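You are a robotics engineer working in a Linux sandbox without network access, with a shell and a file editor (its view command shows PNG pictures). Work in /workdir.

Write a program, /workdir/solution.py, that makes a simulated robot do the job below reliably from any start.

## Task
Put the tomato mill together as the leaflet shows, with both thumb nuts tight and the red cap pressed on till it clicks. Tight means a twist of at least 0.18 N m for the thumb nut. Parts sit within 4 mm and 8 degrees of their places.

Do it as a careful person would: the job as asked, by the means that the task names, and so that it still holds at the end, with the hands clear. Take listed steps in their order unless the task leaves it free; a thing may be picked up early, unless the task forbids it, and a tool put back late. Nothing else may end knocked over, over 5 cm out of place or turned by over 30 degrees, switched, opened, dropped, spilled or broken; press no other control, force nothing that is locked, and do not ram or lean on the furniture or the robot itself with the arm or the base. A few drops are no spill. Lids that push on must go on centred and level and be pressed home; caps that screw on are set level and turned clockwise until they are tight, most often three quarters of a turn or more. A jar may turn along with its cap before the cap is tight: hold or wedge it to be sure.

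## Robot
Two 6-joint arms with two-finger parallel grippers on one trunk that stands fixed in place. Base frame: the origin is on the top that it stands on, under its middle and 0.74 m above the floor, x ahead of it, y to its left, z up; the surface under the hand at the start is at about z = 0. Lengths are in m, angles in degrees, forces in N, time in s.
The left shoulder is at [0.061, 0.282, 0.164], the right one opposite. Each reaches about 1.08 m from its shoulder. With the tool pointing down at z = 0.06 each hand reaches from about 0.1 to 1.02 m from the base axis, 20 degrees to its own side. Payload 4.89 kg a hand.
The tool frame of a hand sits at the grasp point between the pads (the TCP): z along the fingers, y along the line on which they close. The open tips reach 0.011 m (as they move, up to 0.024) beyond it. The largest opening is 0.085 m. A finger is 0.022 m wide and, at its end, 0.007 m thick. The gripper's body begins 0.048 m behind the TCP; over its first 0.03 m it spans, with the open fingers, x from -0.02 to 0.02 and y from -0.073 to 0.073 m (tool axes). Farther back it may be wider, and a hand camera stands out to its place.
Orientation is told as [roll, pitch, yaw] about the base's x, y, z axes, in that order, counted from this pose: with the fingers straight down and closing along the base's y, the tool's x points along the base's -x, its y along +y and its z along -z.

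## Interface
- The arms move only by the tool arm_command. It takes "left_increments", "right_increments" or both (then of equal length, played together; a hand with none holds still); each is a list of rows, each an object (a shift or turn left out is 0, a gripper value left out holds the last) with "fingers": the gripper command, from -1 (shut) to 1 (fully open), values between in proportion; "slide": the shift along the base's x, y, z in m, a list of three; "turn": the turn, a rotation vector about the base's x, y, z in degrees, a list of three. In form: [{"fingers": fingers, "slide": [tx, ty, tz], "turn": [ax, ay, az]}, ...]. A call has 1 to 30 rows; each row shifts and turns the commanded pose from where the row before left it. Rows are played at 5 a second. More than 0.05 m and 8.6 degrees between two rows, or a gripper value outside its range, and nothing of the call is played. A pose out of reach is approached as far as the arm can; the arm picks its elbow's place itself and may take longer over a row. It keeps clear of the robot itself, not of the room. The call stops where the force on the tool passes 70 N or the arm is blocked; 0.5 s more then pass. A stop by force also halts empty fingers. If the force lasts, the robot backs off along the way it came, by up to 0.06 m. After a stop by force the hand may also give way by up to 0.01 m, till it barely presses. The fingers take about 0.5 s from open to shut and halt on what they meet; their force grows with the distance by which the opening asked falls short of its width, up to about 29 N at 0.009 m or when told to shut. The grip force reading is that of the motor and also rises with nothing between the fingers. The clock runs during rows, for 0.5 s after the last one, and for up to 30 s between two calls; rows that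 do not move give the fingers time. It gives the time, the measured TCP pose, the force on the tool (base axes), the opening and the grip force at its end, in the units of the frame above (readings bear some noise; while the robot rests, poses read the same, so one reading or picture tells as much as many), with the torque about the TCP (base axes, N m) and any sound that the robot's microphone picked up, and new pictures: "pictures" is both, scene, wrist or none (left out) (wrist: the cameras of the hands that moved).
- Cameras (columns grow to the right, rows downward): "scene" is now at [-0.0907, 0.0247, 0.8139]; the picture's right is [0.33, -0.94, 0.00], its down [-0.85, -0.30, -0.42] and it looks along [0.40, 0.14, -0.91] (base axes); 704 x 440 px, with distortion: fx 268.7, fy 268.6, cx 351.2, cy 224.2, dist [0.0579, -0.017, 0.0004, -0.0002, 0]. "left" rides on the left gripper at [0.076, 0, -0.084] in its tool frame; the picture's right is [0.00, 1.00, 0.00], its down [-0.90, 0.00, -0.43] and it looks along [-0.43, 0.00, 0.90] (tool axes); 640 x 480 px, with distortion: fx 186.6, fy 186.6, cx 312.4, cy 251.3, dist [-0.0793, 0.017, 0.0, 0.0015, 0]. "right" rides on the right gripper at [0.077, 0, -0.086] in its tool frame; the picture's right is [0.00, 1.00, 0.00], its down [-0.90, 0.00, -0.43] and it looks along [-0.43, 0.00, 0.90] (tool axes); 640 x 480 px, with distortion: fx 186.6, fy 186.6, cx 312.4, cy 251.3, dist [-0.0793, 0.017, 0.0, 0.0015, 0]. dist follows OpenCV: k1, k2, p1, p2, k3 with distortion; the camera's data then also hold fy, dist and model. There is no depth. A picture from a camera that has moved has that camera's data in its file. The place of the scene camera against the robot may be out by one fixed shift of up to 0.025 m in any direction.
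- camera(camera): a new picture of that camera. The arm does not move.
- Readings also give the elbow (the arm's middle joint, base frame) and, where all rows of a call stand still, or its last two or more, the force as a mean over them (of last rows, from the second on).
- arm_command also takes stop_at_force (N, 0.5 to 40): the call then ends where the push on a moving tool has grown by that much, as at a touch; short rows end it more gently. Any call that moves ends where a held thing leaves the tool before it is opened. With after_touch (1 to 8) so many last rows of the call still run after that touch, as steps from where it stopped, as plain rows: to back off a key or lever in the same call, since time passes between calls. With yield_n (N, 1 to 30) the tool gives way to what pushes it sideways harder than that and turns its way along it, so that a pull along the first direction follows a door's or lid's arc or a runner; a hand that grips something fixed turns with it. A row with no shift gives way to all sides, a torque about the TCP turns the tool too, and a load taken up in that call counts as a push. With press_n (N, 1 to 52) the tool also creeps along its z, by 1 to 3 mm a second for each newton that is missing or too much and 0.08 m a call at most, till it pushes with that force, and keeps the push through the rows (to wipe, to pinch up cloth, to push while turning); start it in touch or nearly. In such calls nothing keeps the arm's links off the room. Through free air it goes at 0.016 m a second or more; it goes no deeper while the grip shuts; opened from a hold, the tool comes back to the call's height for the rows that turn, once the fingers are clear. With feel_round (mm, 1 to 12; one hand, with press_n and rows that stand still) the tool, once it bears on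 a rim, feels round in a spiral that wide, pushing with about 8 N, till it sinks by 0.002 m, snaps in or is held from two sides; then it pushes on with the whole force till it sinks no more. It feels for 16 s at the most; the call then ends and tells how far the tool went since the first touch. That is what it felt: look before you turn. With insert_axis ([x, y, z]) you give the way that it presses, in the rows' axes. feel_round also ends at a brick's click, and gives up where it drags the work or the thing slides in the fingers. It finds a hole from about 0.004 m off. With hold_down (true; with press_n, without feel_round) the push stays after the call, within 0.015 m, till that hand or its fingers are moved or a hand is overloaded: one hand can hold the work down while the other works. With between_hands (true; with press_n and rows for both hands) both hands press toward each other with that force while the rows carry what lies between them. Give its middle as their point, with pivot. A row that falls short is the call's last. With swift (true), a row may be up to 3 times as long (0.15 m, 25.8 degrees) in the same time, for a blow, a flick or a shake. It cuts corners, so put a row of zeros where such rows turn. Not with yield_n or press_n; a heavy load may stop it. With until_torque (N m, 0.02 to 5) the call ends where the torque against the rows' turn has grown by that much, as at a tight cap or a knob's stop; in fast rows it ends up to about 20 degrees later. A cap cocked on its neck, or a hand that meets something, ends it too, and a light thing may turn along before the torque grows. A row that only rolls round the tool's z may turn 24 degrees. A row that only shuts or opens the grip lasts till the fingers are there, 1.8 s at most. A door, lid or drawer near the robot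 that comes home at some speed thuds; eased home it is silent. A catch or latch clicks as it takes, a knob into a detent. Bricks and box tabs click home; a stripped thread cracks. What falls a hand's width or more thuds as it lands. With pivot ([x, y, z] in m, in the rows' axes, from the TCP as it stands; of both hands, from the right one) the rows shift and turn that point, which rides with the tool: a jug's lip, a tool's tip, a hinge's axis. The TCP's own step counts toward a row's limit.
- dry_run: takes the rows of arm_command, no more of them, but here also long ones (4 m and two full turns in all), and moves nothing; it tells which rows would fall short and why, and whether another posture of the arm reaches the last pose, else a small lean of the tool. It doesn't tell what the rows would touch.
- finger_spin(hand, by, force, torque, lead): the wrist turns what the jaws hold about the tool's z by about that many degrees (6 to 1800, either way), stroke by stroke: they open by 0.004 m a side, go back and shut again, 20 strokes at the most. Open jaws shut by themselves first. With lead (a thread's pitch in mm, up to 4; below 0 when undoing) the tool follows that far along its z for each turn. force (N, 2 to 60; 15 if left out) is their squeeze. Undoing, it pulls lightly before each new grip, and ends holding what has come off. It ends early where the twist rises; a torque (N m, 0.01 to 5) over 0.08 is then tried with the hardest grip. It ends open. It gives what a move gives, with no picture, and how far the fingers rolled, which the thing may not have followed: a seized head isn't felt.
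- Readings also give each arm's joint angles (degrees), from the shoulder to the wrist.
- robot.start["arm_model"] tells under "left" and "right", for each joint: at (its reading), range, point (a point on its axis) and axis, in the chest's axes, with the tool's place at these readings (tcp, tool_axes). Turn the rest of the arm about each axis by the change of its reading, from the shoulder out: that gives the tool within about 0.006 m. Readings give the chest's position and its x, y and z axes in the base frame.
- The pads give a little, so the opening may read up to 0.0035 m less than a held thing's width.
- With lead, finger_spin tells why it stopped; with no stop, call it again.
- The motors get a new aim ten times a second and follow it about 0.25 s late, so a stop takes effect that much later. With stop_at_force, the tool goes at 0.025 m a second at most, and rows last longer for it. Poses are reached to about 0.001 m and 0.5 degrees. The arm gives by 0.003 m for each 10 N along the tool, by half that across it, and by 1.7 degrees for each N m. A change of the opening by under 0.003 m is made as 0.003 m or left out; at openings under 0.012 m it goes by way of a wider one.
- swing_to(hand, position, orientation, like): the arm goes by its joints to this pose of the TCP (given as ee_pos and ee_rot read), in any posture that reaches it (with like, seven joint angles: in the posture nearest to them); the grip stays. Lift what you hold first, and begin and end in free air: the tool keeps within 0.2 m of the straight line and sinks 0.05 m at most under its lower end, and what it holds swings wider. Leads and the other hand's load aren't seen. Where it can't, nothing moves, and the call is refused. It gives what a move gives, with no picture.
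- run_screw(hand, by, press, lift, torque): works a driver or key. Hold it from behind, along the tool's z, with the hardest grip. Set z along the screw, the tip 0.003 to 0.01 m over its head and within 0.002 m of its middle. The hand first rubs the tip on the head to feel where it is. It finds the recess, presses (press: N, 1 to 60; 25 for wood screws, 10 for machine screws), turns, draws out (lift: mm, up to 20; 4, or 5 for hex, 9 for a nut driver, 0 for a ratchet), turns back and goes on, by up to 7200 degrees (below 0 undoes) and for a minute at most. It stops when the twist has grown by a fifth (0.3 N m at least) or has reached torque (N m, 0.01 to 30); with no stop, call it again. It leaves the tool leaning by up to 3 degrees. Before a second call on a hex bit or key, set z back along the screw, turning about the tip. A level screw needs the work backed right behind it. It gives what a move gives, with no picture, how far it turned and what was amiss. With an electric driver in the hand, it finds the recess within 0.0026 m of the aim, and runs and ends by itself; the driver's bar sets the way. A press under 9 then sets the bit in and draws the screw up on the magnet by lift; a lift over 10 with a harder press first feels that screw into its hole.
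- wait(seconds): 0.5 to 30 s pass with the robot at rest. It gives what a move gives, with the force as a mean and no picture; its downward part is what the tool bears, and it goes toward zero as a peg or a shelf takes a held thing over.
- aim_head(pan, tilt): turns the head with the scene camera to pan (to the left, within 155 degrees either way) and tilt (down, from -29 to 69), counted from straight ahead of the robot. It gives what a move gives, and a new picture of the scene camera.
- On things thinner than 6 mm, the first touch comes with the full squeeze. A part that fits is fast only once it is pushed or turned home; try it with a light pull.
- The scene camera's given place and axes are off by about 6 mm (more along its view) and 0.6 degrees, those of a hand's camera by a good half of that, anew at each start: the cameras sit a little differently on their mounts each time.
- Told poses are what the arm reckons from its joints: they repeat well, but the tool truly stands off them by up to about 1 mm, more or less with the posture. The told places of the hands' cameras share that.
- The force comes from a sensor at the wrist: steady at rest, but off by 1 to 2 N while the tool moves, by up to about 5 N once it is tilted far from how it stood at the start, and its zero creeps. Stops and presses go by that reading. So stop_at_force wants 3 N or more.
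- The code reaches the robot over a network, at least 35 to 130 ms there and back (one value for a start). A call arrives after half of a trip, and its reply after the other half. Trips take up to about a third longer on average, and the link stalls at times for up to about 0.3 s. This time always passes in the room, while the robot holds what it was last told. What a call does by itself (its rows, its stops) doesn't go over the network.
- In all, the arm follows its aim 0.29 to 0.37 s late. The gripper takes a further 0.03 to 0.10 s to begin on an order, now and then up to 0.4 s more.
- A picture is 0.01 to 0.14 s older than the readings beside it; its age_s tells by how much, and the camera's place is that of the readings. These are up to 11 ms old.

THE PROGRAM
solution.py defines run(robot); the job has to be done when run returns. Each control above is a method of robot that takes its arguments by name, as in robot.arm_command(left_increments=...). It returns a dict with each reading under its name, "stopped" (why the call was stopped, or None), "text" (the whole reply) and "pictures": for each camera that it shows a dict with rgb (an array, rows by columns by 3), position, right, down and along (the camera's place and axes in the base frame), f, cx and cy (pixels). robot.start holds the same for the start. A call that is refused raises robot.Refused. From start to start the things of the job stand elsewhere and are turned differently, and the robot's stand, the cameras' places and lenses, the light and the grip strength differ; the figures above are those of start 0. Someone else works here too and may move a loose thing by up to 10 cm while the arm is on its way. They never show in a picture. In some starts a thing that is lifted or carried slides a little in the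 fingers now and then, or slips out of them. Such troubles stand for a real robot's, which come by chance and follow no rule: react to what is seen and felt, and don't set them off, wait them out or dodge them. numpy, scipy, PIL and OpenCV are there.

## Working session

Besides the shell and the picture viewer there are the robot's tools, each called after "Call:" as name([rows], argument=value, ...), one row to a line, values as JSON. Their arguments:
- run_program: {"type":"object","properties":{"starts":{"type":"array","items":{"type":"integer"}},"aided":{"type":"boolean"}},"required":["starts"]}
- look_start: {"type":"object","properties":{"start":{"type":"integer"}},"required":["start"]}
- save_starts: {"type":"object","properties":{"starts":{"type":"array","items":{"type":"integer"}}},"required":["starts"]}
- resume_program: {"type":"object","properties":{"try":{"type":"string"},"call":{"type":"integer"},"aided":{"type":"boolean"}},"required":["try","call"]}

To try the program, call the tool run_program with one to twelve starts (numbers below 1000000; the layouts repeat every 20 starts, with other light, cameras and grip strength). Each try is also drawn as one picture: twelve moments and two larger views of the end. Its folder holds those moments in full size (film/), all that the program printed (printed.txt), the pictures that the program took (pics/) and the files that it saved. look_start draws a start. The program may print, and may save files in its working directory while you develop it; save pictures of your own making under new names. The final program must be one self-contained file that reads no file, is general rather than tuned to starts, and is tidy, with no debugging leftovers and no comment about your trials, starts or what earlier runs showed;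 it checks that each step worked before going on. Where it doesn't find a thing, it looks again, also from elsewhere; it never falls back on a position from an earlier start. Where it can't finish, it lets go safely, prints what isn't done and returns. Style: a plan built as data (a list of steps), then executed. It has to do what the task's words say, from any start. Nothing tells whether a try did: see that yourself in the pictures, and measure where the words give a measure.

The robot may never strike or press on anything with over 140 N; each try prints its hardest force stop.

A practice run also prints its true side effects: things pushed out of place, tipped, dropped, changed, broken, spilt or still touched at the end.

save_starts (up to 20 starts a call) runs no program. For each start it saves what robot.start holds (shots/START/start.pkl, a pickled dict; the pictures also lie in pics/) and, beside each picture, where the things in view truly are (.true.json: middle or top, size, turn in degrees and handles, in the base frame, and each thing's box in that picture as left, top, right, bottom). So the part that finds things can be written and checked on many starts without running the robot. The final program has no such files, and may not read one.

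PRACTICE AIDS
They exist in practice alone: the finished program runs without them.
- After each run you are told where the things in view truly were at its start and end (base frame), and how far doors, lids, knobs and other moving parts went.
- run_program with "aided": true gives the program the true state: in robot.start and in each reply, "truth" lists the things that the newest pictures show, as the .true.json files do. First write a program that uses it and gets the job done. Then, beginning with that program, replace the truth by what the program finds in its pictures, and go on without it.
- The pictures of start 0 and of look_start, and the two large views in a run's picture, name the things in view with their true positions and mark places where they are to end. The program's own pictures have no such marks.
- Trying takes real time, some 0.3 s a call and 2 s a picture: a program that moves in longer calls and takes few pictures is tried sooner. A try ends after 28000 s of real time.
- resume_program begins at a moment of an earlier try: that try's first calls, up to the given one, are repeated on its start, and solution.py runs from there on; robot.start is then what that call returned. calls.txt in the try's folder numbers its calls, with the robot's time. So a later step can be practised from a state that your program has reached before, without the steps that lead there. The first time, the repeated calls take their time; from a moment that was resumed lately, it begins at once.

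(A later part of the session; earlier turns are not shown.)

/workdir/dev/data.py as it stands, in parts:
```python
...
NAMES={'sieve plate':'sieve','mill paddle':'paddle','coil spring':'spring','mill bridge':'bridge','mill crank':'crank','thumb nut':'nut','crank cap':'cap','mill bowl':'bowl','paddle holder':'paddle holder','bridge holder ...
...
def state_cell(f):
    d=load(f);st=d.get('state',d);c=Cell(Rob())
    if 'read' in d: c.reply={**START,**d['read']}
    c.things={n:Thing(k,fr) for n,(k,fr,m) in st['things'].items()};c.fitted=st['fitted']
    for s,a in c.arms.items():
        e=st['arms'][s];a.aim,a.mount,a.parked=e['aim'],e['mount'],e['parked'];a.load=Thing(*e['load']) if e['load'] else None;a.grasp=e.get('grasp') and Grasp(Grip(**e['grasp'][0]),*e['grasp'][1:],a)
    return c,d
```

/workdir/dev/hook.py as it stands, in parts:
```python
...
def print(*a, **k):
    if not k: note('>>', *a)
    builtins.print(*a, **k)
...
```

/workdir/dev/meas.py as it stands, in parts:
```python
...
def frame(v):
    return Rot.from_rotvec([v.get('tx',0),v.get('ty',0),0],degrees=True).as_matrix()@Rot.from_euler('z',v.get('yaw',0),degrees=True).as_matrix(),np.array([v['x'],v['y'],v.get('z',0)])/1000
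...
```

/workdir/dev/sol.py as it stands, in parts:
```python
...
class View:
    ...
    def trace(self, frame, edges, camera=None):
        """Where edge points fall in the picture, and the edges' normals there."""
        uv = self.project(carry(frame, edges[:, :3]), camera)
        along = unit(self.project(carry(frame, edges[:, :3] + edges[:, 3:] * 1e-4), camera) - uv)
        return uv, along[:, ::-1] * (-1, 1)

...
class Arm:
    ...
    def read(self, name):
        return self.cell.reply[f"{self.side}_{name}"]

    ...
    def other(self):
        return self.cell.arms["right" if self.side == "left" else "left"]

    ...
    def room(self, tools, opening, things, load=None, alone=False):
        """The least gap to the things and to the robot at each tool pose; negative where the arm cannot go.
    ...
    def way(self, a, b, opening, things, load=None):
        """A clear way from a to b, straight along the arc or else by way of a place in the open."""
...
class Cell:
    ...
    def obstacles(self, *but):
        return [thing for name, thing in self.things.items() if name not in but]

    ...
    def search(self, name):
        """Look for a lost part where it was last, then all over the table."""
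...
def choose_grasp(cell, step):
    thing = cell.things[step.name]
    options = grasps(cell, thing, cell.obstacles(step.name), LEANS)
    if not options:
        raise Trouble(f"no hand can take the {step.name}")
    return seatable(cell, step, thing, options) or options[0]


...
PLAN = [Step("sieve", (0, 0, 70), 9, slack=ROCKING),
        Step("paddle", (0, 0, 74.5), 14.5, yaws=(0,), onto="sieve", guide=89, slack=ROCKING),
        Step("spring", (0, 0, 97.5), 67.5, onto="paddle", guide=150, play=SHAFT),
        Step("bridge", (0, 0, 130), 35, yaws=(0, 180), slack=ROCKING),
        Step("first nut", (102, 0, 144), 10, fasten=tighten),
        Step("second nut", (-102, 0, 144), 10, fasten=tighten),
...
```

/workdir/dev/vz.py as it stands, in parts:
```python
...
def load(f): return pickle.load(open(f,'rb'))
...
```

```bash
cd /workdir/dev; cat > t_way.py <<'E'
from data import *
np.set_printoptions(precision=3,suppress=True,linewidth=200)
for run,n in(('023_start41',92),('023_start49',98)):
    c,d=state_cell(f'/workdir/runs/{run}/s{n:04d}.pkl');c.fitted.append('spring')
    g=choose_grasp(c,PLAN[3]);a=g.arm
    print(run,g.arm.side,g.turn,g.lean,g.above[:3,3],c.things['bowl'].frame[:3,3],[a.room([g.above],o,c.obstacles(),alone=True) for o in (0.046,0.085)])
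    for o in (0.046,0.085): print(o,a.way(a.aim,g.above,o,c.obstacles()) is not None, a.other.parked,a.parked)
E
python3 t_way.py; cd ..; for s in 42 43 44 46 47 51; do echo == $s; grep -E "nut|twist|rolled" runs/023_start$s/printed.txt | grep -vE "grasp|recheck|picked|survey" | sed -E 's/the twist at the wrist rose to the torque asked for/TWIST/' | cut -c1-170 | head -24; done
```

```text
023_start41 right 0 0 [ 0.37  -0.127  0.08 ] [0.34 0.05 0.  ] [array([0.005]), array([-0.003])]
0.046 True True False
0.085 False True False
023_start49 left 0 0 [ 0.331 -0.082  0.08 ] [0.34 0.1  0.  ] [array([0.008]), array([-0.])]
0.046 True True False
0.085 False True False
== 42
[144] inspect first nut dz 0.3 [101.98  -1.31 144.26] yaw 104.27 tilt 0.0 m0.61 bowl m0.90 t=276
   [146 t=330] fingers rolled: 800.0 / strokes: 6
[148] inspect first nut dz -0.0 [102.09   0.3  141.75] yaw 104.27 tilt 0.0 m0.68 bowl m0.91 t=331
   [150 t=386] fingers rolled: 800.0 / strokes: 6
[152] inspect first nut dz 0.5 [101.75   0.11 140.05] yaw 104.27 tilt 0.0 m0.73 bowl m0.91 t=387
   [155 t=437] fingers rolled: 563.0 / strokes: 6 / stopped: TWIST
[157] inspect first nut dz 0.6 [101.8   -0.72 139.05] yaw 104.27 tilt 0.0 m0.51 bowl m0.83 t=438
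   [159 t=452] fingers rolled: 0.0 / strokes: 2 / stopped: TWIST
[179] inspect second nut dz 0.6 [-102.3    -0.86  144.61] yaw 105.44 tilt 0.0 m0.76 bowl m0.89 t=478
   [182 t=531] fingers rolled: 800.0 / strokes: 6
second nut: the bowl is not where it was
   [189 t=592] fingers rolled: 800.0 / strokes: 6
second nut: the bowl is not where it was
   [197 t=648] fingers rolled: 532.0 / strokes: 6 / stopped: TWIST
[199] inspect second nut dz -0.8 [-104.12   -1.92  141.7 ] yaw 105.44 tilt 0.0 m0.66 bowl m0.80 t=649
   [201 t=663] fingers rolled: 9.0 / strokes: 2 / stopped: TWIST
[203] inspect second nut dz -0.6 [-103.84   -1.53  141.08] yaw 105.44 tilt 0.0 m0.64 bowl m0.76 t=664
   [205 t=678] fingers rolled: 0.0 / strokes: 2 / stopped: TWIST
[207] inspect second nut dz -0.5 [-102.8    -1.69  140.55] yaw 105.44 tilt 0.0 m0.57 bowl m0.86 t=679
   [209 t=694] fingers rolled: 19.0 / strokes: 2 / stopped: TWIST
[211] inspect second nut dz 0.4 [-103.64   -1.49  140.92] yaw 105.44 tilt 0.0 m0.67 bowl m0.77 t=695
   [213 t=708] fingers rolled: 19.0 / strokes: 2 / stopped: TWIST
[215] inspect second nut dz -0.1 [-103.54   -1.65  140.79] yaw 105.44 tilt 0.0 m0.68 bowl m0.75 t=710
   [217 t=723] fingers rolled: 18.0 / strokes: 2 / stopped: TWIST
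== 43
first nut: the first nut is not between the fingers
[131] search first nut [ 420.65 -297.42    0.  ] yaw 0.00 tilt 0.0 m0.59
[149] inspect first nut dz 1.8 [102.64  -1.52 145.82] yaw 134.46 tilt 0.0 m0.71 bowl m0.86 t=296
   [152 t=350] fingers rolled: 800.0 / strokes: 6
[154] inspect first nut dz 0.4 [102.27  -0.51 142.17] yaw 134.46 tilt 0.0 m0.47 bowl m0.85 t=351
   [156 t=407] fingers rolled: 800.0 / strokes: 6
[158] inspect first nut dz 0.3 [102.13  -0.62 140.3 ] yaw 134.46 tilt 0.0 m0.49 bowl m0.84 t=408
   [162 t=463] fingers rolled: 591.0 / strokes: 6 / stopped: TWIST
[164] inspect first nut dz 0.1 [102.25  -1.14 138.74] yaw 134.46 tilt 0.0 m0.59 bowl m0.88 t=464
   [167 t=478] fingers rolled: 9.0 / strokes: 2 / stopped: TWIST
[191] inspect second nut dz -0.1 [-102.11   -0.23  143.92] yaw 135.56 tilt 0.0 m0.50 bowl m0.87 t=531
   [195 t=587] fingers rolled: 800.0 / strokes: 6
second nut: the bowl is not where it was
   [201 t=646] fingers rolled: 800.0 / strokes: 6
second nut: the bowl is not where it was
   [209 t=704] fingers rolled: 563.0 / strokes: 6 / stopped: TWIST
[211] inspect second nut dz -1.6 [-102.64   -2.56  140.81] yaw 135.56 tilt 0.0 m0.65 bowl m0.87 t=705
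   [214 t=722] fingers rolled: 79.0 / strokes: 3 / stopped: TWIST
[216] inspect second nut dz -0.1 [-103.24    0.22  140.5 ] yaw 135.56 tilt 0.0 m0.70 bowl m0.80 t=723
   [220 t=743] fingers rolled: 36.0 / strokes: 2 / stopped: TWIST
[222] inspect second nut dz -0.5 [-102.5    -1.83  139.92] yaw 135.56 tilt 0.0 m0.59 bowl m0.84 t=744
   [225 t=758] fingers rolled: 0.0 / strokes: 2 / stopped: TWIST
[227] inspect second nut dz 0.2 [-103.04   -1.65  140.12] yaw 135.56 tilt 0.0 m0.51 bowl m0.85 t=759
   [229 t=775] fingers rolled: 44.0 / strokes: 2 / stopped: TWIST
== 44
[150] inspect first nut dz 0.8 [102.18  -1.31 144.78] yaw 104.56 tilt 0.0 m0.64 bowl m0.91 t=315
   [152 t=367] fingers rolled: 800.0 / strokes: 6
[154] inspect first nut dz 0.9 [101.43   0.66 142.7 ] yaw 104.56 tilt 0.0 m0.50 bowl m0.90 t=368
   [156 t=423] fingers rolled: 800.0 / strokes: 6
[158] inspect first nut dz 0.5 [101.09   0.86 140.95] yaw 104.56 tilt 0.0 m0.51 bowl m0.87 t=424
   [160 t=475] fingers rolled: 570.0 / strokes: 6 / stopped: TWIST
[162] inspect first nut dz -0.7 [102.31  -0.86 138.69] yaw 104.56 tilt 0.0 m0.54 bowl m0.87 t=476
   [164 t=491] fingers rolled: 8.0 / strokes: 2 / stopped: TWIST
[186] inspect second nut dz 1.1 [-102.26   -0.94  145.06] yaw 135.02 tilt 0.0 m0.80 bowl m0.88 t=529
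   [188 t=582] fingers rolled: 800.0 / strokes: 6
second nut: the bowl is not where it was
   [195 t=642] fingers rolled: 800.0 / strokes: 6
second nut: the bowl is not where it was
   [203 t=701] fingers rolled: 557.0 / strokes: 6 / stopped: TWIST
[205] inspect second nut dz -0.7 [-102.55   -2.94  141.76] yaw 135.02 tilt 0.0 m0.59 bowl m0.88 t=702
   [207 t=716] fingers rolled: 8.0 / strokes: 2 / stopped: TWIST
[209] inspect second nut dz -0.7 [-103.62   -1.76  140.99] yaw 135.02 tilt 0.0 m0.70 bowl m0.76 t=717
   [211 t=732] fingers rolled: 19.0 / strokes: 2 / stopped: TWIST
[213] inspect second nut dz -0.4 [-103.4    -1.65  140.56] yaw 135.02 tilt 0.0 m0.72 bowl m0.74 t=733
   [216 t=749] fingers rolled: 20.0 / strokes: 2 / stopped: TWIST
[218] inspect second nut dz -0.1 [-103.19   -1.6   140.4 ] yaw 135.02 tilt 0.0 m0.71 bowl m0.73 t=750
   [221 t=765] fingers rolled: 20.0 / strokes: 2 / stopped: TWIST
[223] inspect second nut dz -0.4 [-102.98   -1.16  139.96] yaw 135.02 tilt 0.0 m0.71 bowl m0.74 t=767
   [225 t=782] fingers rolled: 21.0 / strokes: 2 / stopped: TWIST
== 46
[133] inspect first nut dz 1.1 [102.17  -1.32 145.06] yaw 134.58 tilt 0.0 m0.68 bowl m0.87 t=288
   [135 t=341] fingers rolled: 800.0 / strokes: 6
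[137] inspect first nut dz 0.2 [102.12  -0.3  141.98] yaw 134.58 tilt 0.0 m0.52 bowl m0.75 t=342
   [139 t=397] fingers rolled: 800.0 / strokes: 6
[141] inspect first nut dz -0.1 [102.09  -0.24 139.67] yaw 134.58 tilt 0.0 m0.52 bowl m0.76 t=398
   [145 t=453] fingers rolled: 592.0 / strokes: 6 / stopped: TWIST
[147] inspect first nut dz 0.7 [102.93  -0.86 138.75] yaw 134.58 tilt 0.0 m0.56 bowl m0.88 t=454
   [149 t=468] fingers rolled: 8.0 / strokes: 2 / stopped: TWIST
[167] inspect second nut dz -0.4 [-102.84   -0.29  143.61] yaw 105.40 tilt 0.0 m0.59 bowl m0.93 t=494
   [169 t=545] fingers rolled: 800.0 / strokes: 6
[171] inspect second nut dz 0.5 [-102.04   -0.24  142.26] yaw 105.40 tilt 0.0 m0.63 bowl m0.85 t=546
   [175 t=603] fingers rolled: 800.0 / strokes: 6
[177] inspect second nut dz 0.6 [-102.15   -0.84  140.63] yaw 105.40 tilt 0.0 m0.67 bowl m0.86 t=604
   [180 t=655] fingers rolled: 542.0 / strokes: 6 / stopped: TWIST
[182] inspect second nut dz 0.6 [-101.81   -1.74  139.76] yaw 105.40 tilt 0.0 m0.49 bowl m0.90 t=656
   [185 t=671] fingers rolled: 14.0 / strokes: 2 / stopped: TWIST
[187] inspect second nut dz 0.5 [-101.4    -2.04  140.18] yaw 105.40 tilt 0.0 m0.51 bowl m0.89 t=672
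   [189 t=687] fingers rolled: 16.0 / strokes: 2 / stopped: TWIST
[191] inspect second nut dz 0.7 [-101.16   -2.27  140.8 ] yaw 105.40 tilt 0.0 m0.47 bowl m0.89 t=688
   [193 t=702] fingers rolled: 16.0 / strokes: 2 / stopped: TWIST
[195] inspect second nut dz -0.3 [-101.2    -2.11  140.5 ] yaw 105.40 tilt 0.0 m0.47 bowl m0.90 t=703
   [198 t=719] fingers rolled: 20.0 / strokes: 2 / stopped: TWIST
[200] inspect second nut dz 0.1 [-101.32   -2.17  140.52] yaw 105.40 tilt 0.0 m0.47 bowl m0.90 t=720
   [204 t=737] fingers rolled: 14.0 / strokes: 2 / stopped: TWIST
== 47
[202] inspect first nut dz -1.1 [102.81  -0.01 142.85] yaw 90.04 tilt 0.0 m0.42 bowl m0.89 t=458
   [204 t=512] fingers rolled: 800.0 / strokes: 6
[206] inspect first nut dz 0.8 [102.02   1.25 142.63] yaw 90.04 tilt 0.0 m0.64 bowl m0.86 t=513
   [209 t=570] fingers rolled: 800.0 / strokes: 6
[211] inspect first nut dz 0.9 [101.4    1.65 141.34] yaw 90.04 tilt 0.0 m0.65 bowl m0.87 t=571
   [214 t=625] fingers rolled: 560.0 / strokes: 6 / stopped: TWIST
[216] inspect first nut dz -0.3 [102.12  -1.56 139.45] yaw 90.04 tilt 0.0 m0.46 bowl m0.75 t=626
   [219 t=641] fingers rolled: 0.0 / strokes: 2 / stopped: TWIST
[221] inspect first nut dz -0.4 [101.39  -0.63 139.09] yaw 90.04 tilt 0.0 m0.44 bowl m0.77 t=642
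   [223 t=656] fingers rolled: 7.0 / strokes: 2 / stopped: TWIST
[241] inspect second nut dz -0.8 [-101.87   -0.05  143.23] yaw 120.00 tilt 0.0 m0.44 bowl m0.86 t=682
   [243 t=735] fingers rolled: 800.0 / strokes: 6
second nut: the bowl is not where it was
   [249 t=797] fingers rolled: 800.0 / strokes: 6
second nut: the bowl is not where it was
   [255 t=852] fingers rolled: 529.0 / strokes: 6 / stopped: TWIST
[257] inspect second nut dz -1.0 [-103.28   -2.3   141.49] yaw 120.00 tilt 0.0 m0.46 bowl m0.87 t=853
   [260 t=868] fingers rolled: 7.0 / strokes: 2 / stopped: TWIST
[262] inspect second nut dz -0.7 [-103.15   -2.07  140.79] yaw 120.00 tilt 0.0 m0.48 bowl m0.85 t=869
   [265 t=884] fingers rolled: 8.0 / strokes: 2 / stopped: TWIST
[267] inspect second nut dz 0.0 [-103.23   -1.65  140.77] yaw 120.00 tilt 0.0 m0.50 bowl m0.83 t=885
   [271 t=901] fingers rolled: 8.0 / strokes: 2 / stopped: TWIST
[273] inspect second nut dz 0.4 [-103.36   -1.71  141.12] yaw 120.00 tilt 0.0 m0.49 bowl m0.82 t=902
   [275 t=916] fingers rolled: 7.0 / strokes: 2 / stopped: TWIST
== 51
[137] inspect first nut dz -0.7 [102.55   0.11 143.34] yaw 104.83 tilt 0.0 m0.46 bowl m0.89 t=287
   [140 t=340] fingers rolled: 800.0 / strokes: 6
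[142] inspect first nut dz 1.0 [101.7   -0.46 142.75] yaw 104.83 tilt 0.0 m0.67 bowl m0.90 t=341
   [144 t=396] fingers rolled: 800.0 / strokes: 6
[146] inspect first nut dz 0.7 [100.97  -0.47 141.23] yaw 104.83 tilt 0.0 m0.68 bowl m0.88 t=397
   [149 t=449] fingers rolled: 572.0 / strokes: 6 / stopped: TWIST
[151] inspect first nut dz -0.7 [101.88  -1.   138.96] yaw 104.83 tilt 0.0 m0.47 bowl m0.75 t=450
   [153 t=458] fingers rolled: 30.0 / strokes: 1
[170] inspect second nut dz -0.1 [-102.03   -0.29  143.87] yaw 134.97 tilt 0.0 m0.82 bowl m0.89 t=482
   [174 t=536] fingers rolled: 800.0 / strokes: 6
second nut: the bowl is not where it was
   [181 t=596] fingers rolled: 800.0 / strokes: 6
second nut: the bowl is not where it was
   [188 t=650] fingers rolled: 533.0 / strokes: 6 / stopped: TWIST
[190] inspect second nut dz -1.9 [-102.13   -2.16  140.66] yaw 134.97 tilt 0.0 m0.80 bowl m0.89 t=651
   [192 t=665] fingers rolled: 1.0 / strokes: 2 / stopped: TWIST
[194] inspect second nut dz -0.6 [-102.23   -1.79  140.09] yaw 134.97 tilt 0.0 m0.74 bowl m0.88 t=666
   [198 t=680] fingers rolled: 1.0 / strokes: 2 / stopped: TWIST
[200] inspect second nut dz -0.6 [-101.86   -1.14  139.51] yaw 134.97 tilt 0.0 m0.78 bowl m0.88 t=681
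   [203 t=695] fingers rolled: 1.0 / strokes: 2 / stopped: TWIST
[205] inspect second nut dz -0.5 [-101.85   -0.87  139.04] yaw 134.97 tilt 0.0 m0.76 bowl m0.89 t=696
   [207 t=712] fingers rolled: 30.0 / strokes: 2
```

```bash
cd /workdir; awk '$1>=139 && $1<=203' runs/023_start42/log.txt | cut -c1-250 | sed -E 's/ +/ /g' | grep -vE " (l|r) [0-9][0-9] d" ; cat > dev/t_truth.py <<'E'
from data import *
run=sys.argv[1];lo,hi=int(sys.argv[2]),int(sys.argv[3]);names=sys.argv[4:]
for f in sorted(glob.glob(f'/workdir/runs/{run}/s0*.pkl')):
    n=int(f[-8:-4])
    if lo<=n<=hi:
        d=load(f);print(n,'; '.join('%s %s y%.0f t%.0f'%(NAMES[t['name']],np.round(np.array(t['centre'])*1000).astype(int),t['yaw'],t.get('tilt',0)) for t in d['truth'] or [] if NAMES[t['name']] in names))
E
cd dev; python3 t_truth.py 023_start42 100 220 bowl nut
```

```text
139 269.7 l 1 d [0. 0. 1.] [0. 0. 0.] at [344.3 -99.1 185. ] [0.0, 0.3, -42.9] F [0.3, 1.0, -0.6] M [-0.13, 0.04, 0.03] op 24.9 {}
141 273.4 l 1 d [0. 0. 0.] [0. 0. 0.] at [344.3 -98.5 173. ] [0.0, 0.3, -43.0] F [0.3, 1.0, -0.1] M [-0.13, 0.04, 0.03] op 35.5 {}
142 274.7 l 3 d [ 0. 0. 52.] [0. 0. 0.] at [344.2 -98.5 225.7] [0.0, 0.3, -43.0] F [0.1, 1.1, -0.8] M [-0.13, 0.02, 0.0] op 35.5 {}
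143 276.0 l 1 d [0. 0. 0.] [0. 0. 0.] at [344.2 -98.5 225.5] [0.0, 0.3, -43.0] F [0.4, 1.1, -0.9] M [-0.13, 0.05, 0.01] op 85.1 {}
145 277.6 l 3 d [ -1.1 -0.44 -51.41] [-0.22 -0.21 -7. ] at [343.1 -99.4 173.3] [-0.1, -0.2, -50.0] F [0.2, 0.9, -0.1] M [-0.12, 0.02, 0.02] op 38.4 {}
146 329.9 l 0 d 0.0 0.0 at [344.5 -99.6 171.7] [-0.4, -0.9, -130.0] F [0.2, 0.8, 0.2] M [-0.1, 0.02, 0.03] op 38.0 {'hand': 'left', 'by': 800, 'lead': 1.0, 'torque': 0.21}
147 330.9 l 1 d [0. 0. 0.] [0. 0. 0.] at [344.5 -99.6 171.6] [-0.4, -0.9, -130.0] F [0.3, 0.7, 0.2] M [-0.08, 0.06, 0.03] op 50.0 {}
150 385.8 l 0 d 0.0 0.0 at [343.1 -99.1 169.1] [0.8, 0.7, -130.3] F [0.8, 1.1, -0.4] M [-0.12, 0.1, 0.02] op 37.6 {'hand': 'left', 'by': 800, 'lead': 1.0, 'torque': 0.21}
151 386.9 l 1 d [0. 0. 0.] [0. 0. 0.] at [342.9 -98.9 169.9] [0.8, 0.7, -130.3] F [0.5, 1.2, -0.1] M [-0.13, 0.07, 0.02] op 49.6 {}
154 390.8 l 1 d [ 0. 0. -1.] [0. 0. 0.] at [344.2 -99.4 169.3] [0.0, -0.1, -50.0] F [0.2, 1.3, -0.4] M [-0.17, 0.03, 0.02] op 37.6 {}
155 437.4 l 0 d 0.0 0.0 at [344.5 -99.5 168. ] [-0.3, -0.3, -31.5] F [0.0, 1.1, 0.3] M [-0.14, -0.02, 0.01] op 35.9 {'hand': 'left', 'by': 800, 'lead': 1.0, 'torque': 0.21}
156 438.5 l 1 d [0. 0. 0.] [0. 0. 0.] at [344.5 -99.5 168. ] [-0.3, -0.3, -31.5] F [0.1, 1.0, 0.1] M [-0.14, 0.02, 0.01] op 50.0 {}
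158 440.1 l 3 d [-1.31 0.03 0.63] [ 0.42 0.03 -18.5 ] at [343.6 -99.6 169. ] [0.0, -0.1, -50.2] F [0.0, 0.8, 0.2] M [-0.1, -0.02, 0.02] op 38.0 {}
159 451.9 l 0 d 0.0 0.0 at [344.2 -99.4 169.2] [-0.2, 0.0, -53.9] F [0.6, 0.9, 0.2] M [-0.13, 0.08, 0.01] op 36.9 {'hand': 'left', 'by': 30, 'lead': 1.0, 'torque': 0.28}
160 453.2 l 3 d [ 0. 0. 55.8] [0. 0. 0.] at [344.2 -99.1 225.1] [-0.2, -0.1, -53.9] F [-0.1, 0.9, -0.1] M [-0.13, -0.02, 0.0] op 36.9 {}
161 456.0 l 8 d [ 92.99 -167.72 -145. ] [ 0.13 -0.15 8.9 ] at [ 436.9 -267.5 79.7] [0.1, -0.2, -44.8] F [0.3, 1.2, 0.3] M [-0.16, 0.05, 0.01] op 44.1 {}
164 459.9 l 1 d [0. 0. 1.] [0. 0. 0.] at [ 437. -267.1 29. ] [0.1, -0.2, -44.8] F [0.4, 1.0, 0.5] M [-0.13, 0.04, 0.03] op 44.1 {}
165 461.1 l 1 d [0. 0. 0.] [0. 0. 0.] at [ 437. -267.1 29.2] [0.1, -0.2, -44.8] F [0.3, 1.1, 0.0] M [-0.14, 0.03, 0.01] op 23.2 {}
166 462.4 l 3 d [ 0. 0. 40.] [0. 0. 0.] at [ 436.8 -266.9 69.2] [0.1, -0.2, -44.8] F [0.3, 0.6, -1.0] M [-0.09, 0.03, 0.0] op 23.2 {}
169 467.4 l 2 d [-16.91 -31.03 -21.2 ] [-0. -0. 0.15] at [334.4 104.4 187.9] [-0.1, -0.3, -27.4] F [0.4, 0.9, 0.0] M [-0.11, 0.05, 0.03] op 23.2 {}
171 468.6 l 1 d [ 1. 0. -4.] [0. 0. 0.] at [335.2 104.2 184. ] [-0.1, -0.4, -27.4] F [0.5, 1.0, 0.0] M [-0.12, 0.07, 0.03] op 23.2 {}
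172 469.6 l 1 d [1. 0. 0.] [0. 0. 0.] at [336.3 104.4 183.6] [-0.1, -0.4, -27.4] F [0.2, 0.9, 0.0] M [-0.12, 0.02, 0.02] op 23.2 {}
174 472.6 l 5 d [0 0 0] [0 0 0] at [335.7 104.2 181.6] [-0.1, -0.3, -27.5] F [-2.3, 2.6, 7.5] M [-0.06, 0.16, 0.03] op 23.2 {'insert_axis': [-0.0, -0.0, -1.0], 'press_n': 8}
176 475.4 l 1 d [0. 0. 0.] [0. 0. 0.] at [336.1 104.8 173.2] [-0.1, -0.3, -27.4] F [0.4, 0.8, 0.3] M [-0.1, 0.06, 0.03] op 35.5 {}
177 476.7 l 3 d [ 0. 0. 51.7] [0. 0. 0.] at [336.4 104.6 224.7] [-0.1, -0.3, -27.4] F [0.5, 1.0, -0.5] M [-0.13, 0.08, -0.01] op 35.5 {}
178 478.0 l 1 d [0. 0. 0.] [0. 0. 0.] at [336.4 104.5 224.6] [-0.1, -0.3, -27.4] F [0.5, 1.0, -0.7] M [-0.12, 0.06, -0.01] op 85.1 {}
180 479.6 l 3 d [ -0.73 -0.78 -51.41] [ 0.23 0.22 -2.6 ] at [335.3 103.4 173.9] [0.4, 0.0, -29.7] F [0.5, 1.0, 0.6] M [-0.14, 0.06, 0.03] op 38.0 {}
181 480.5 l 1 d [0. 1. 0.] [-0.5 -0. -0.5] at [335.4 104.4 173.6] [0.0, -0.3, -30.2] F [0.3, 1.2, 0.6] M [-0.16, 0.05, 0.03] op 38.0 {}
182 531.3 l 0 d 0.0 0.0 at [336.5 104.6 172.1] [-0.7, -0.6, -110.6] F [0.3, 1.3, -0.1] M [-0.17, 0.03, 0.02] op 35.5 {'hand': 'left', 'by': 800, 'lead': 1.0, 'torque': 0.21}
183 532.4 l 1 d [0. 0. 0.] [0. 0. 0.] at [336.5 104.6 172.1] [-0.7, -0.6, -110.6] F [0.1, 1.3, -0.3] M [-0.17, 0.01, 0.01] op 50.3 {}
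185 534.2 l 1 d [0. 0. 0.] [0. 0. 0.] at [336.5 104.6 172.1] [-0.7, -0.6, -110.6] F [0.0, 1.1, -0.2] M [-0.14, -0.02, 0.01] op 62.3 {}
186 535.5 l 3 d [ 0. 0. 52.9] [0. 0. 0.] at [336.3 104.5 224.6] [-0.6, -0.6, -110.6] F [0.4, 0.9, -0.8] M [-0.11, 0.05, 0.0] op 62.3 {}
188 539.5 l 1 d [-1. 0. 1.] [0. 0. 0.] at [334.8 103.7 173.9] [0.0, 0.1, -30.0] F [0.5, 1.3, -0.2] M [-0.18, 0.08, 0.02] op 38.4 {}
189 592.1 l 0 d 0.0 0.0 at [335.4 104.7 171.9] [1.1, -0.2, -110.0] F [1.1, 1.3, 0.0] M [-0.16, 0.14, 0.01] op 36.5 {'hand': 'left', 'by': 800, 'lead': 1.0, 'torque': 0.21}
190 593.2 l 1 d [0. 0. 0.] [0. 0. 0.] at [335.4 104.7 171.9] [1.1, -0.2, -110.0] F [0.8, 1.3, 0.0] M [-0.16, 0.1, 0.01] op 50.3 {}
192 595.2 l 1 d [0. 0. 0.] [0. 0. 0.] at [335.4 104.7 171.9] [1.1, -0.2, -110.0] F [0.9, 1.2, -0.1] M [-0.14, 0.12, 0.01] op 62.3 {}
193 596.5 l 3 d [ 0. 0. 53.1] [0. 0. 0.] at [335.7 104.7 225.2] [0.9, 0.0, -110.0] F [1.2, 1.2, -1.1] M [-0.17, 0.17, -0.02] op 62.3 {}
195 600.5 l 1 d [-1. 0. 0.] [0. 0. 0.] at [334.7 103.5 173.4] [-0.1, 0.1, -29.8] F [1.1, 1.0, 0.2] M [-0.13, 0.16, 0.02] op 38.4 {}
196 601.4 l 1 d [1. 0. 0.] [0. 0. 0.] at [335.8 103.5 173.3] [-0.1, 0.1, -29.8] F [0.8, 1.0, -0.1] M [-0.13, 0.1, 0.02] op 38.4 {}
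197 648.2 l 0 d 0.0 0.0 at [335.8 104.4 171.7] [-0.3, 0.0, -45.4] F [0.9, 1.3, 0.1] M [-0.16, 0.11, 0.01] op 36.5 {'hand': 'left', 'by': 800, 'lead': 1.0, 'torque': 0.21}
198 649.3 l 1 d [0. 0. 0.] [0. 0. 0.] at [335.8 104.4 171.7] [-0.3, 0.0, -45.4] F [1.1, 1.0, 0.1] M [-0.11, 0.14, 0.0] op 50.3 {}
200 650.8 l 2 d [-2.28 1.65 -0.42] [ 0.24 -0.18 15.4 ] at [333.6 106.3 171.6] [0.1, 0.2, -29.9] F [0.9, 1.1, 0.0] M [-0.13, 0.11, 0.01] op 38.4 {}
201 663.2 l 0 d 0.0 0.0 at [333.5 106.3 171.8] [0.2, -0.1, -48.7] F [1.1, 0.5, 0.3] M [-0.05, 0.17, 0.01] op 37.6 {'hand': 'left', 'by': 800, 'lead': 1.0, 'torque': 0.21}
202 664.3 l 1 d [0. 0. 0.] [0. 0. 0.] at [333.5 106.3 171.8] [0.2, -0.1, -48.7] F [1.3, 0.6, 0.1] M [-0.07, 0.18, 0.0] op 50.3 {}
100 nut [ 438 -267    8] y69 t0; nut [ 239 -357    8] y-157 t0; bowl [340   0  77] y-90 t0
112 nut [ 438 -267    8] y69 t0; nut [ 239 -357    8] y-157 t0; bowl [340   1  77] y-89 t0
114 nut [ 438 -267    8] y69 t0; nut [ 239 -357    8] y-157 t0; bowl [340   1  77] y-89 t0
126 nut [ 438 -267    8] y69 t0; nut [ 239 -357    8] y-157 t0; bowl [340   3  77] y-87 t0
128 nut [ 438 -267    8] y69 t0; nut [ 239 -357    8] y-157 t0; bowl [340   3  77] y-87 t0
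135 nut [ 438 -267    8] y69 t0; nut [368 -73 187] y-140 t0; bowl [340   3  77] y-87 t0
137 nut [ 438 -267    8] y69 t0; nut [345 -98 167] y-140 t0; bowl [340   3  77] y-87 t0
144 nut [ 438 -267    8] y69 t0; nut [345 -99 152] y-141 t0; bowl [340   3  77] y-87 t0
148 nut [ 438 -267    8] y69 t0; nut [345 -99 150] y138 t0; bowl [340   3  77] y-87 t0
152 nut [ 438 -267    8] y69 t0; nut [344 -99 148] y58 t0; bowl [340   3  77] y-88 t0
157 nut [ 438 -267    8] y69 t0; nut [ 344 -100  146] y-150 t0; bowl [340   2  77] y-88 t0
162 nut [ 438 -267    8] y69 t0; nut [ 345 -100  146] y-162 t0; bowl [340   2  77] y-88 t0
168 nut [352 135 188] y86 t0; nut [ 345 -100  146] y-162 t0; bowl [340   2  77] y-88 t0
170 nut [335 104 167] y86 t0; nut [ 345 -100  146] y-162 t0; bowl [340   2  77] y-88 t0
179 nut [336 105 152] y85 t0; nut [344 -99 146] y-162 t0; bowl [340   3  77] y-88 t0
184 nut [336 105 150] y2 t0; nut [344 -99 146] y-162 t0; bowl [340   3  77] y-88 t0
191 nut [336 105 148] y-87 t0; nut [344 -99 146] y-162 t0; bowl [340   3  77] y-88 t0
199 nut [336 105 146] y66 t0; nut [344 -99 146] y-162 t0; bowl [340   3  77] y-88 t0
203 nut [335 105 146] y62 t0; nut [344 -99 146] y-162 t0; bowl [340   3  77] y-87 t0
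207 nut [335 105 146] y63 t0; nut [344 -99 146] y-161 t0; bowl [340   3  77] y-87 t0
211 nut [335 105 146] y61 t0; nut [344 -99 146] y-161 t0; bowl [340   3  77] y-87 t0
215 nut [335 105 146] y61 t0; nut [344 -99 146] y-161 t0; bowl [340   3  77] y-87 t0
219 nut [334 105 146] y61 t0; nut [344 -99 146] y-161 t0; bowl [339   3  77] y-87 t0
```

```bash
cd /workdir; sed -n '/grasp paddle/,/grasp first nut/p' runs/023_start47/printed.txt | cut -c1-215 | head -70; cd dev; python3 t_truth.py 023_start47 50 200 bowl paddle spring bridge sieve| cut -c1-200
```

```text
[52] grasp paddle left (0, 0, 54) turn 285 lean 0 cost 0.0
[54] recheck paddle [531.08 239.42  -0.37] yaw 69.56 tilt 19.3 m0.51
[59] picked paddle opening 12.7 t=137 held [  0.39   0.23 -64.19] yaw 75.03 tilt 0.3
[61] measure held [ -0.33  -0.07 -63.48] yaw 75.41 tilt 0.2 m0.53 | bowl [340.01   0.51  -0.18] yaw -90.27 tilt 0.0 m0.84 | onto [-2.06  0.91 68.24] yaw 60.38 tilt 0.4
[63] measure held [ -0.11   0.05 -63.53] yaw 74.54 tilt 0.3 m0.56 | bowl [339.66   0.2    0.22] yaw -90.16 tilt 0.0 m0.82 | onto [-1.59  0.02 68.23] yaw 60.38 tilt 0.4
   [65 t=149] stopped in row 14 (left hand): touch
[65] let_down True off [ 0.24  0.02 -0.55]
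[69] inspect paddle dz -0.5 [-0.98  0.63 73.99] yaw -0.15 tilt 0.5 m0.61 bowl m0.85 t=153
[69] grasp spring left (0, 0, 21) turn 195 lean 9 cost 1.9
[71] recheck spring [477.03  32.02   0.  ] yaw 0.00 tilt 0.0 m0.83
[76] picked spring opening 21.1 t=164 held [ -4.91   0.04 -35.77] yaw 164.81 tilt 8.7
[78] measure held [ -4.68  -0.58 -36.07] yaw 164.81 tilt 8.7 m0.71 | bowl [339.6   -0.37  -0.27] yaw -90.10 tilt 0.0 m0.85 | onto [-1.74  0.66 74.21] yaw 0.39 tilt 0.8
[80] measure held [ -5.16  -0.71 -36.26] yaw 164.81 tilt 8.7 m0.64 | bowl [339.65  -0.28  -0.18] yaw -90.26 tilt 0.0 m0.85 | onto [-1.86  0.58 74.4 ] yaw 0.75 tilt 1.1
   [83 t=178] stopped in row 20 (left hand): touch
   [84 t=179] 
   [85 t=181] stopped in row 3 (left hand): touch
   [86 t=198] the left tool went since the first touch: [-0.0019, 0.001, 0.0004]
   [87 t=199] stopped in row 3 (left hand): touch
   [88 t=217] the left tool went since the first touch: [0.0005, -0.0021, -0.0004]
   [89 t=218] stopped in row 3 (left hand): touch
[89] let_down False off [-2.25 -0.59 44.86]
[92] measure held [ -5.75  -0.87 -36.56] yaw 164.81 tilt 8.7 m0.67 | bowl [339.47  -0.09  -0.39] yaw -90.21 tilt 0.0 m0.85 | onto [-1.73  0.39 74.69] yaw 3.74 tilt 0.4
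[94] measure held [ -6.36  -1.06 -36.73] yaw 164.81 tilt 8.7 m0.42 | bowl [339.57  -0.11  -0.16] yaw -90.18 tilt 0.0 m0.86 | onto [-1.78  0.14 74.98] yaw 8.41 tilt 0.5
   [97 t=231] stopped in row 20 (left hand): touch
   [98 t=233] 
   [99 t=234] stopped in row 4 (left hand): touch
   [100 t=254] the left tool went since the first touch: [-0.0031, 0.0003, -0.0003]
[100] let_down True off [-3.56  0.07 -2.01]
[104] inspect spring dz -1.2 [-0.99 -2.08 96.33] yaw -166.02 tilt 0.0 m0.47 bowl m0.87 t=259
[104] grasp bridge left (0, 0, 4) turn 0 lean 0 cost 3.2
[106] recheck bridge [ 384.65 -186.29   12.01] yaw 15.78 tilt 0.0 m0.80
[110] picked bridge opening 25.9 t=271 held [  0.21   0.01 -20.79] yaw -0.22 tilt 0.1
[112] measure held [  0.18  -0.36 -20.69] yaw -0.21 tilt 0.1 m0.76 | bowl [339.29  -0.06  -0.29] yaw -90.31 tilt 0.0 m0.86
[114] measure held [  0.11  -0.11 -20.9 ] yaw -0.18 tilt 0.1 m0.78 | bowl [339.52  -0.04   0.03] yaw -90.25 tilt 0.0 m0.88
   [116 t=283] stopped in row 19 (left hand): touch
   [117 t=284] 
   [118 t=286] stopped in row 4 (left hand): touch
   [119 t=292] the left tool went since the first touch: [0.0007, -0.0011, -0.0001] / stopped in row 5 (left hand): it sank and bears again, or is held from two sides
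   [120 t=294] stopped in row 3 (left hand): touch
   [121 t=299] the left tool went since the first touch: [-0.0009, 0.0024, 0.0002] / stopped in row 5 (left hand): it sank and bears again, or is held from two sides
   [122 t=300] stopped in row 4 (left hand): touch
[122] let_down False off [ 0.03  0.54 12.67]
[125] measure held [ -0.01  -0.18 -21.01] yaw -0.21 tilt 0.1 m0.77 | bowl [339.66   0.34  -0.43] yaw -89.90 tilt 0.0 m0.84
[127] measure held [  0.21  -0.39 -21.15] yaw -0.13 tilt 0.1 m0.78 | bowl [339.69   0.31  -0.21] yaw -89.91 tilt 0.0 m0.87
   [130 t=313] stopped in row 20 (left hand): touch
   [131 t=315] 
   [132 t=316] stopped in row 3 (left hand): touch
   [133 t=322] the left tool went since the first touch: [-0.0019, 0.0001, 0.0002] / stopped in row 5 (left hand): it sank and bears again, or is held from two sides
   [134 t=323] stopped in row 4 (left hand): touch
   [135 t=330] the left tool went since the first touch: [0.0002, 0.0013, 0.0001] / stopped in row 5 (left hand): it sank and bears again, or is held from two sides
   [136 t=332] stopped in row 3 (left hand): touch
[136] let_down False off [-0.41  0.87 12.46]
[139] measure held [  0.19  -0.26 -20.63] yaw 0.08 tilt 0.1 m0.77 | bowl [339.49   0.18  -0.32] yaw -89.97 tilt 0.0 m0.82
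[141] measure held [  0.15  -0.54 -20.87] yaw 0.08 tilt 0.1 m0.78 | bowl [339.61   0.23  -0.01] yaw -89.87 tilt 0.0 m0.86
   [143 t=343] stopped in row 19 (left hand): touch
   [144 t=345] 
   [145 t=346] stopped in row 3 (left hand): touch
   [146 t=352] the left tool went since the first touch: [-0.0018, 0.0003, 0.0001] / stopped in row 5 (left hand): it sank and bears again, or is held from two sides
   [147 t=353] stopped in row 3 (left hand): touch
   [148 t=359] the left tool went since the first touch: [0.0015, 0.0002, -0.0001] / stopped in row 5 (left hand): it sank and bears again, or is held from two sides
   [149 t=361] stopped in row 3 (left hand): touch
[149] let_down False off [ 0.51 -0.08 12.44]
bridge: the bridge does not go home
   [153 t=374] stopped in row 22 (left hand): touch
[155] set_down bridge [280.61 239.89   2.83] yaw 0.08 tilt 0.2
[163] search bridge [280.93 240.38  -0.85] yaw 0.25 tilt 0.0 m0.82
[163] grasp bridge left (0, 0, 4) turn 0 lean 0 cost 0.1
[165] recheck bridge [280.82 239.85   0.02] yaw 0.35 tilt 0.0 m0.84
[170] picked bridge opening 25.9 t=404 held [  0.32  -0.01 -25.48] yaw 0.15 tilt 0.1
[172] measure held [  0.46  -0.37 -25.9 ] yaw 0.11 tilt 0.1 m0.76 | bowl [339.44   0.05  -0.47] yaw -89.87 tilt 0.0 m0.82
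52 sieve [341   0  80] y143 t0; paddle [526 254  43] y68 t20; bridge [ 385 -186   16] y16 t0; bowl [340   0  77] y-90 t0
54 sieve [341   0  80] y143 t0; paddle [526 254  43] y68 t20; spring [479  32  16] y17 t0; bridge [ 385 -186   16] y16 t0; bowl [340   0  77] y-90 t0
61 sieve [341   0  80] y143 t0; paddle [348 -33 227] y-90 t0; spring [479  32  16] y17 t0; bridge [ 385 -186   16] y16 t0; bowl [340   0  77] y-90 t0
63 sieve [341   0  80] y143 t0; paddle [339   3 141] y-90 t0; spring [479  32  16] y17 t0; bridge [ 385 -186   16] y16 t0; bowl [340   0  77] y-90 t0
69 sieve [341   1  80] y142 t0; paddle [341   2 120] y-89 t0; spring [479  32  16] y17 t0; bridge [ 385 -186   16] y16 t0; bowl [340   0  77] y-90 t0
71 sieve [341   1  80] y142 t0; paddle [341   2 120] y-89 t0; spring [479  32  16] y17 t0; bridge [ 385 -186   16] y16 t0; bowl [340   0  77] y-90 t0
78 sieve [341   1  80] y142 t0; paddle [341   2 120] y-89 t0; spring [365  26 196] y137 t0; bridge [ 385 -186   16] y16 t0; bowl [340   0  77] y-90 t0
80 sieve [341   1  80] y142 t0; paddle [341   2 120] y-89 t0; spring [340   4 187] y137 t0; bridge [ 385 -186   16] y16 t0; bowl [340   0  77] y-90 t0
92 sieve [341   1  80] y142 t0; paddle [340   1 120] y-82 t0; spring [370  19 196] y122 t3; bridge [ 385 -186   16] y16 t0; bowl [340   0  77] y-90 t0
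94 sieve [341   1  80] y142 t0; paddle [340   1 120] y-82 t0; spring [340   2 187] y122 t3; bridge [ 385 -186   16] y16 t0; bowl [340   0  77] y-90 t0
104 sieve [339   0  80] y148 t0; paddle [338   1 120] y-65 t0; spring [338   1 113] y122 t0; bridge [ 385 -186   16] y16 t0; bowl [340   0  77] y-90 t0
106 sieve [339   0  80] y148 t0; paddle [338   1 120] y-65 t0; spring [338   1 113] y122 t0; bridge [ 385 -186   16] y16 t0; bowl [340   0  77] y-90 t0
112 sieve [339   0  80] y148 t0; paddle [338   1 120] y-65 t0; spring [338   1 113] y122 t0; bridge [374   2 180] y-89 t1; bowl [340   0  77] y-90 t0
114 sieve [339   0  80] y148 t0; paddle [338   1 120] y-65 t0; bridge [339   2 172] y-89 t0; bowl [340   0  77] y-90 t0
125 sieve [339   1  80] y148 t0; paddle [339   1 120] y-65 t0; spring [338   2 113] y122 t0; bridge [375   0 184] y-90 t0; bowl [340   0  77] y-90 t0
127 sieve [339   1  80] y148 t0; paddle [339   1 120] y-65 t0; bridge [340   1 175] y-90 t0; bowl [340   0  77] y-90 t0
139 sieve [339   1  80] y148 t0; paddle [339   1 120] y-65 t0; spring [338   1 113] y122 t0; bridge [375   0 184] y-90 t0; bowl [340   0  77] y-90 t0
141 sieve [339   1  80] y148 t0; paddle [339   1 120] y-65 t0; bridge [340   1 175] y-90 t0; bowl [340   0  77] y-90 t0
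159 sieve [339   1  80] y148 t0; paddle [339   1 120] y-66 t0; spring [338   1 113] y122 t0; bridge [281 240   4] y1 t0; bowl [340   0  77] y-90 t0
161 sieve [339   1  80] y148 t0; paddle [339   1 120] y-66 t0; spring [338   1 113] y122 t0; bridge [281 240   4] y1 t0; bowl [340   0  77] y-90 t0
163 sieve [339   1  80] y148 t0; paddle [339   1 120] y-66 t0; spring [338   1 113] y122 t0; bridge [281 240   4] y1 t0; bowl [340   0  77] y-90 t0
165 sieve [339   1  80] y148 t0; paddle [339   1 120] y-66 t0; bridge [281 240   4] y1 t0; bowl [340   0  77] y-90 t0
172 sieve [339   1  80] y148 t0; paddle [339   1 120] y-66 t0; spring [338   1 113] y122 t0; bridge [374   0 183] y-90 t0; bowl [340   0  77] y-90 t0
174 sieve [339   1  80] y148 t0; paddle [339   1 120] y-66 t0; bridge [340   1 174] y-90 t0; bowl [340   0  77] y-90 t0
184 sieve [339   1  80] y149 t0; paddle [339   1 120] y-65 t1; bridge [340   0 134] y-89 t0; bowl [340   1  77] y-89 t0
186 sieve [339   1  80] y149 t0; paddle [339   1 120] y-65 t1; bridge [340   0 134] y-89 t0; bowl [340   1  77] y-89 t0
193 sieve [339   1  80] y149 t0; paddle [339   1 120] y-65 t1; spring [338   1 113] y122 t1; bridge [340   0 134] y-89 t0; bowl [340   1  77] y-89 t0
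195 sieve [339   1  80] y149 t0; paddle [339   1 120] y-65 t1; spring [338   1 113] y122 t1; bridge [340   0 134] y-89 t0; bowl [340   1  77] y-89 t0
```

```bash
cd /workdir; cat > dev/t_ins.py <<'E'
import re,sys,glob
for run in sorted(glob.glob('/workdir/runs/%s_*'%sys.argv[1])):
    f=run+'/trace.txt'
    try: L=open(f).read().split('\n')
    except: L=open(run+'/printed.txt').read().split('\n')
    log={int(l.split()[0]):l for l in open(run+'/log.txt')}
    out=[];name=None;ev=[]
    for l in L:
        m=re.match(r'\[(\d+)\] picked (\w+)',l)
        if m: name=m[2][:3]
        if ' measure ' in l: ev=[]
        m=re.match(r'   \[(\d+) t=\d+\] (.*)',l)
        if m:
            z=re.search(r'at \[ *\S+ +\S+ +(\S+?) *\]',log.get(int(m[1]),''))
            ev.append(('t' if 'touch' in m[2] and 'went' not in m[2] else 'F' if 'went' in m[2] else 'p',float(z[1]) if z else 0))
        m=re.match(r'\[(\d+)\] let_down (\w+) off \[ *(\S+) +(\S+) +(\S+?) *\]',l)
        if m:
            zend=ev[-1][1] if ev else 0
            z=re.search(r'at \[ *\S+ +\S+ +(\S+?) *\]',log.get(int(m[1]),''));home=float(z[1])-float(m[5])
            out.append('%s:%s%s'%(name,','.join('%s%.0f'%(k,h-home) for k,h in ev),'' if m[2]=='True' else ' NO'))
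    print(run[-2:],' | '.join(out))
E
python3 dev/t_ins.py 023; sed -n '/grasp cap/,$p' runs/023_start44/printed.txt | cut -c1-215 | grep -v "^   " | head -40
```

```text
40 sie:t0 | pad:t-1 | spr:t-1 | bri:t-0 | fir:t-0 | sec:t9,p3,t1 | cra:t-0 | cap:t0
41 sie:t1 | pad:t-1 | spr:t-1
42 sie:t0 | pad:t12,p4,t0 | spr:t44,p30,t-2 | bri:t13,p13,t13,F13,t13,F13,t13 NO | bri:t13,p13,t13,F13,t13,F12,t0 | fir:t1 | sec:t10,p10,t1
43 sie:t0 | pad:t-0 | spr:t46,p46,t46,F-0 | bri:t13,p13,t13,F12,t0 | fir:t-0 | sec:t10,p1
44 sie:t-0 | pad:t-0 | spr:t-1 | bri:t13,p13,t12,F-0 | fir:t1 | sec:t10,p2,t2,F2,t2,F1 | cra:t1 | cap:t13,p13,t13,F5,t5,F5,t5 NO | cap:t13,p13,t13,F4,t4,F4,t4 NO | cap:t11,p8,t7,F4,t4,F4,t4 NO | cap:t6,p-1
45 
46 sie:t0 | pad:t-1 | spr:t44,p44,t44,F-2 | bri:t13,p13,t13,F13,t0 | fir:t0 | sec:t1
47 sie:t0 | pad:t-1 | spr:t45,p45,t45,F46,t45,F45,t45 NO | spr:t45,p45,t44,F-2 | bri:t12,p12,t12,F12,t12,F13,t13 NO | bri:t12,p12,t12,F13,t13,F13,t12 NO | bri:t13,p13,t13,F13,t13,F12,t12 NO | bri:t13,p13,t13,F12,t-0 | fir:t1 | sec:t1
48 sie:t0
49 sie:t0 | pad:t0 | spr:t-1
50 sie:t-0 | pad:t-1 | spr:t-1 | bri:t0 | fir:t0 | sec:t2,p2,t2,F-0 | cra:t0 | cap:t0
51 sie:t0 | pad:t-1 | spr:t-0 | bri:t13,p13,t12,F-1 | fir:t0 | sec:t0 | cra:t1
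[380] grasp cap left (0, 0, 8) turn 0 lean 0 cost 0.0
[382] recheck cap [511.65 252.59   0.  ] yaw 0.00 tilt 0.0 m0.75
[387] picked cap opening 21.6 t=1288 held [  0.35  -0.03 -27.3 ] yaw 0.00 tilt 0.3
[389] measure held [  1.33   0.16 -27.5 ] yaw 0.00 tilt 0.3 m0.61 | bowl [285.5   52.31   0.02] yaw -89.17 tilt 0.0 m0.93 | onto [ 0.34  0.3  73.97] yaw -2.41 tilt 0.7
[391] measure held [  1.23  -1.05 -27.87] yaw 0.00 tilt 0.3 m0.43 | bowl [285.5   52.37   0.24] yaw -88.76 tilt 0.0 m0.91 | onto [ 0.53  0.3  74.33] yaw -2.24 tilt 0.7
[401] let_down False off [-3.5   0.59  5.08]
[404] measure held [  1.63  -1.06 -28.06] yaw 0.00 tilt 0.3 m0.53 | bowl [285.4   52.37  -0.01] yaw -88.72 tilt 0.0 m0.92 | onto [ 0.32 -0.31 74.52] yaw -1.36 tilt 1.0
[406] measure held [  1.42  -1.02 -28.39] yaw 0.00 tilt 0.3 m0.44 | bowl [285.3   52.53   0.22] yaw -88.88 tilt 0.0 m0.92 | onto [ 0.47 -0.21 74.74] yaw -1.06 tilt 1.1
[416] let_down False off [-0.56  2.38  4.29]
[419] measure held [  2.03  -0.96 -28.61] yaw 0.00 tilt 0.3 m0.56 | bowl [285.35  52.4    0.04] yaw -88.29 tilt 0.0 m0.92 | onto [ 0.19 -0.31 74.82] yaw 1.32 tilt 1.3
[421] measure held [  1.86  -0.89 -28.77] yaw 0.00 tilt 0.3 m0.39 | bowl [285.21  52.33   0.07] yaw -89.00 tilt 0.0 m0.92 | onto [ 0.33 -0.25 74.88] yaw 1.81 tilt 1.4
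[430] let_down False off [-0.27  2.62  3.95]
cap: the cap does not go home
[436] set_down cap [ 400.66 -120.26    4.11] yaw -90.00 tilt 0.2
[444] search cap [ 400.96 -123.05    0.  ] yaw 0.00 tilt 0.0 m0.79
[444] grasp cap left (0, 0, 8) turn 270 lean 0 cost 0.2
[446] recheck cap [ 401.2  -122.79    0.  ] yaw 0.00 tilt 0.0 m0.76
[450] picked cap opening 21.6 t=1422 held [ -0.31   0.   -26.2 ] yaw 90.10 tilt 0.0
[452] measure held [ -0.06  -0.72 -26.27] yaw 90.10 tilt 0.0 m0.41 | bowl [285.32  52.45  -0.05] yaw -89.51 tilt 0.0 m0.92 | onto [-0.08 -0.07 74.98] yaw 3.36 tilt 0.9
[454] measure held [  0.03  -0.48 -26.38] yaw 90.10 tilt 0.0 m0.31 | bowl [285.48  52.41   0.3 ] yaw -88.93 tilt 0.0 m0.90 | onto [-0.04 -0.17 75.12] yaw 3.31 tilt 0.9
[457] let_down True off [ 0.35 -0.75 -0.68]
[461] inspect cap dz 0.6 [  0.09   0.18 156.61] yaw 89.98 tilt 0.0 m0.62 bowl m0.89 t=1435
The mill is put together.
```

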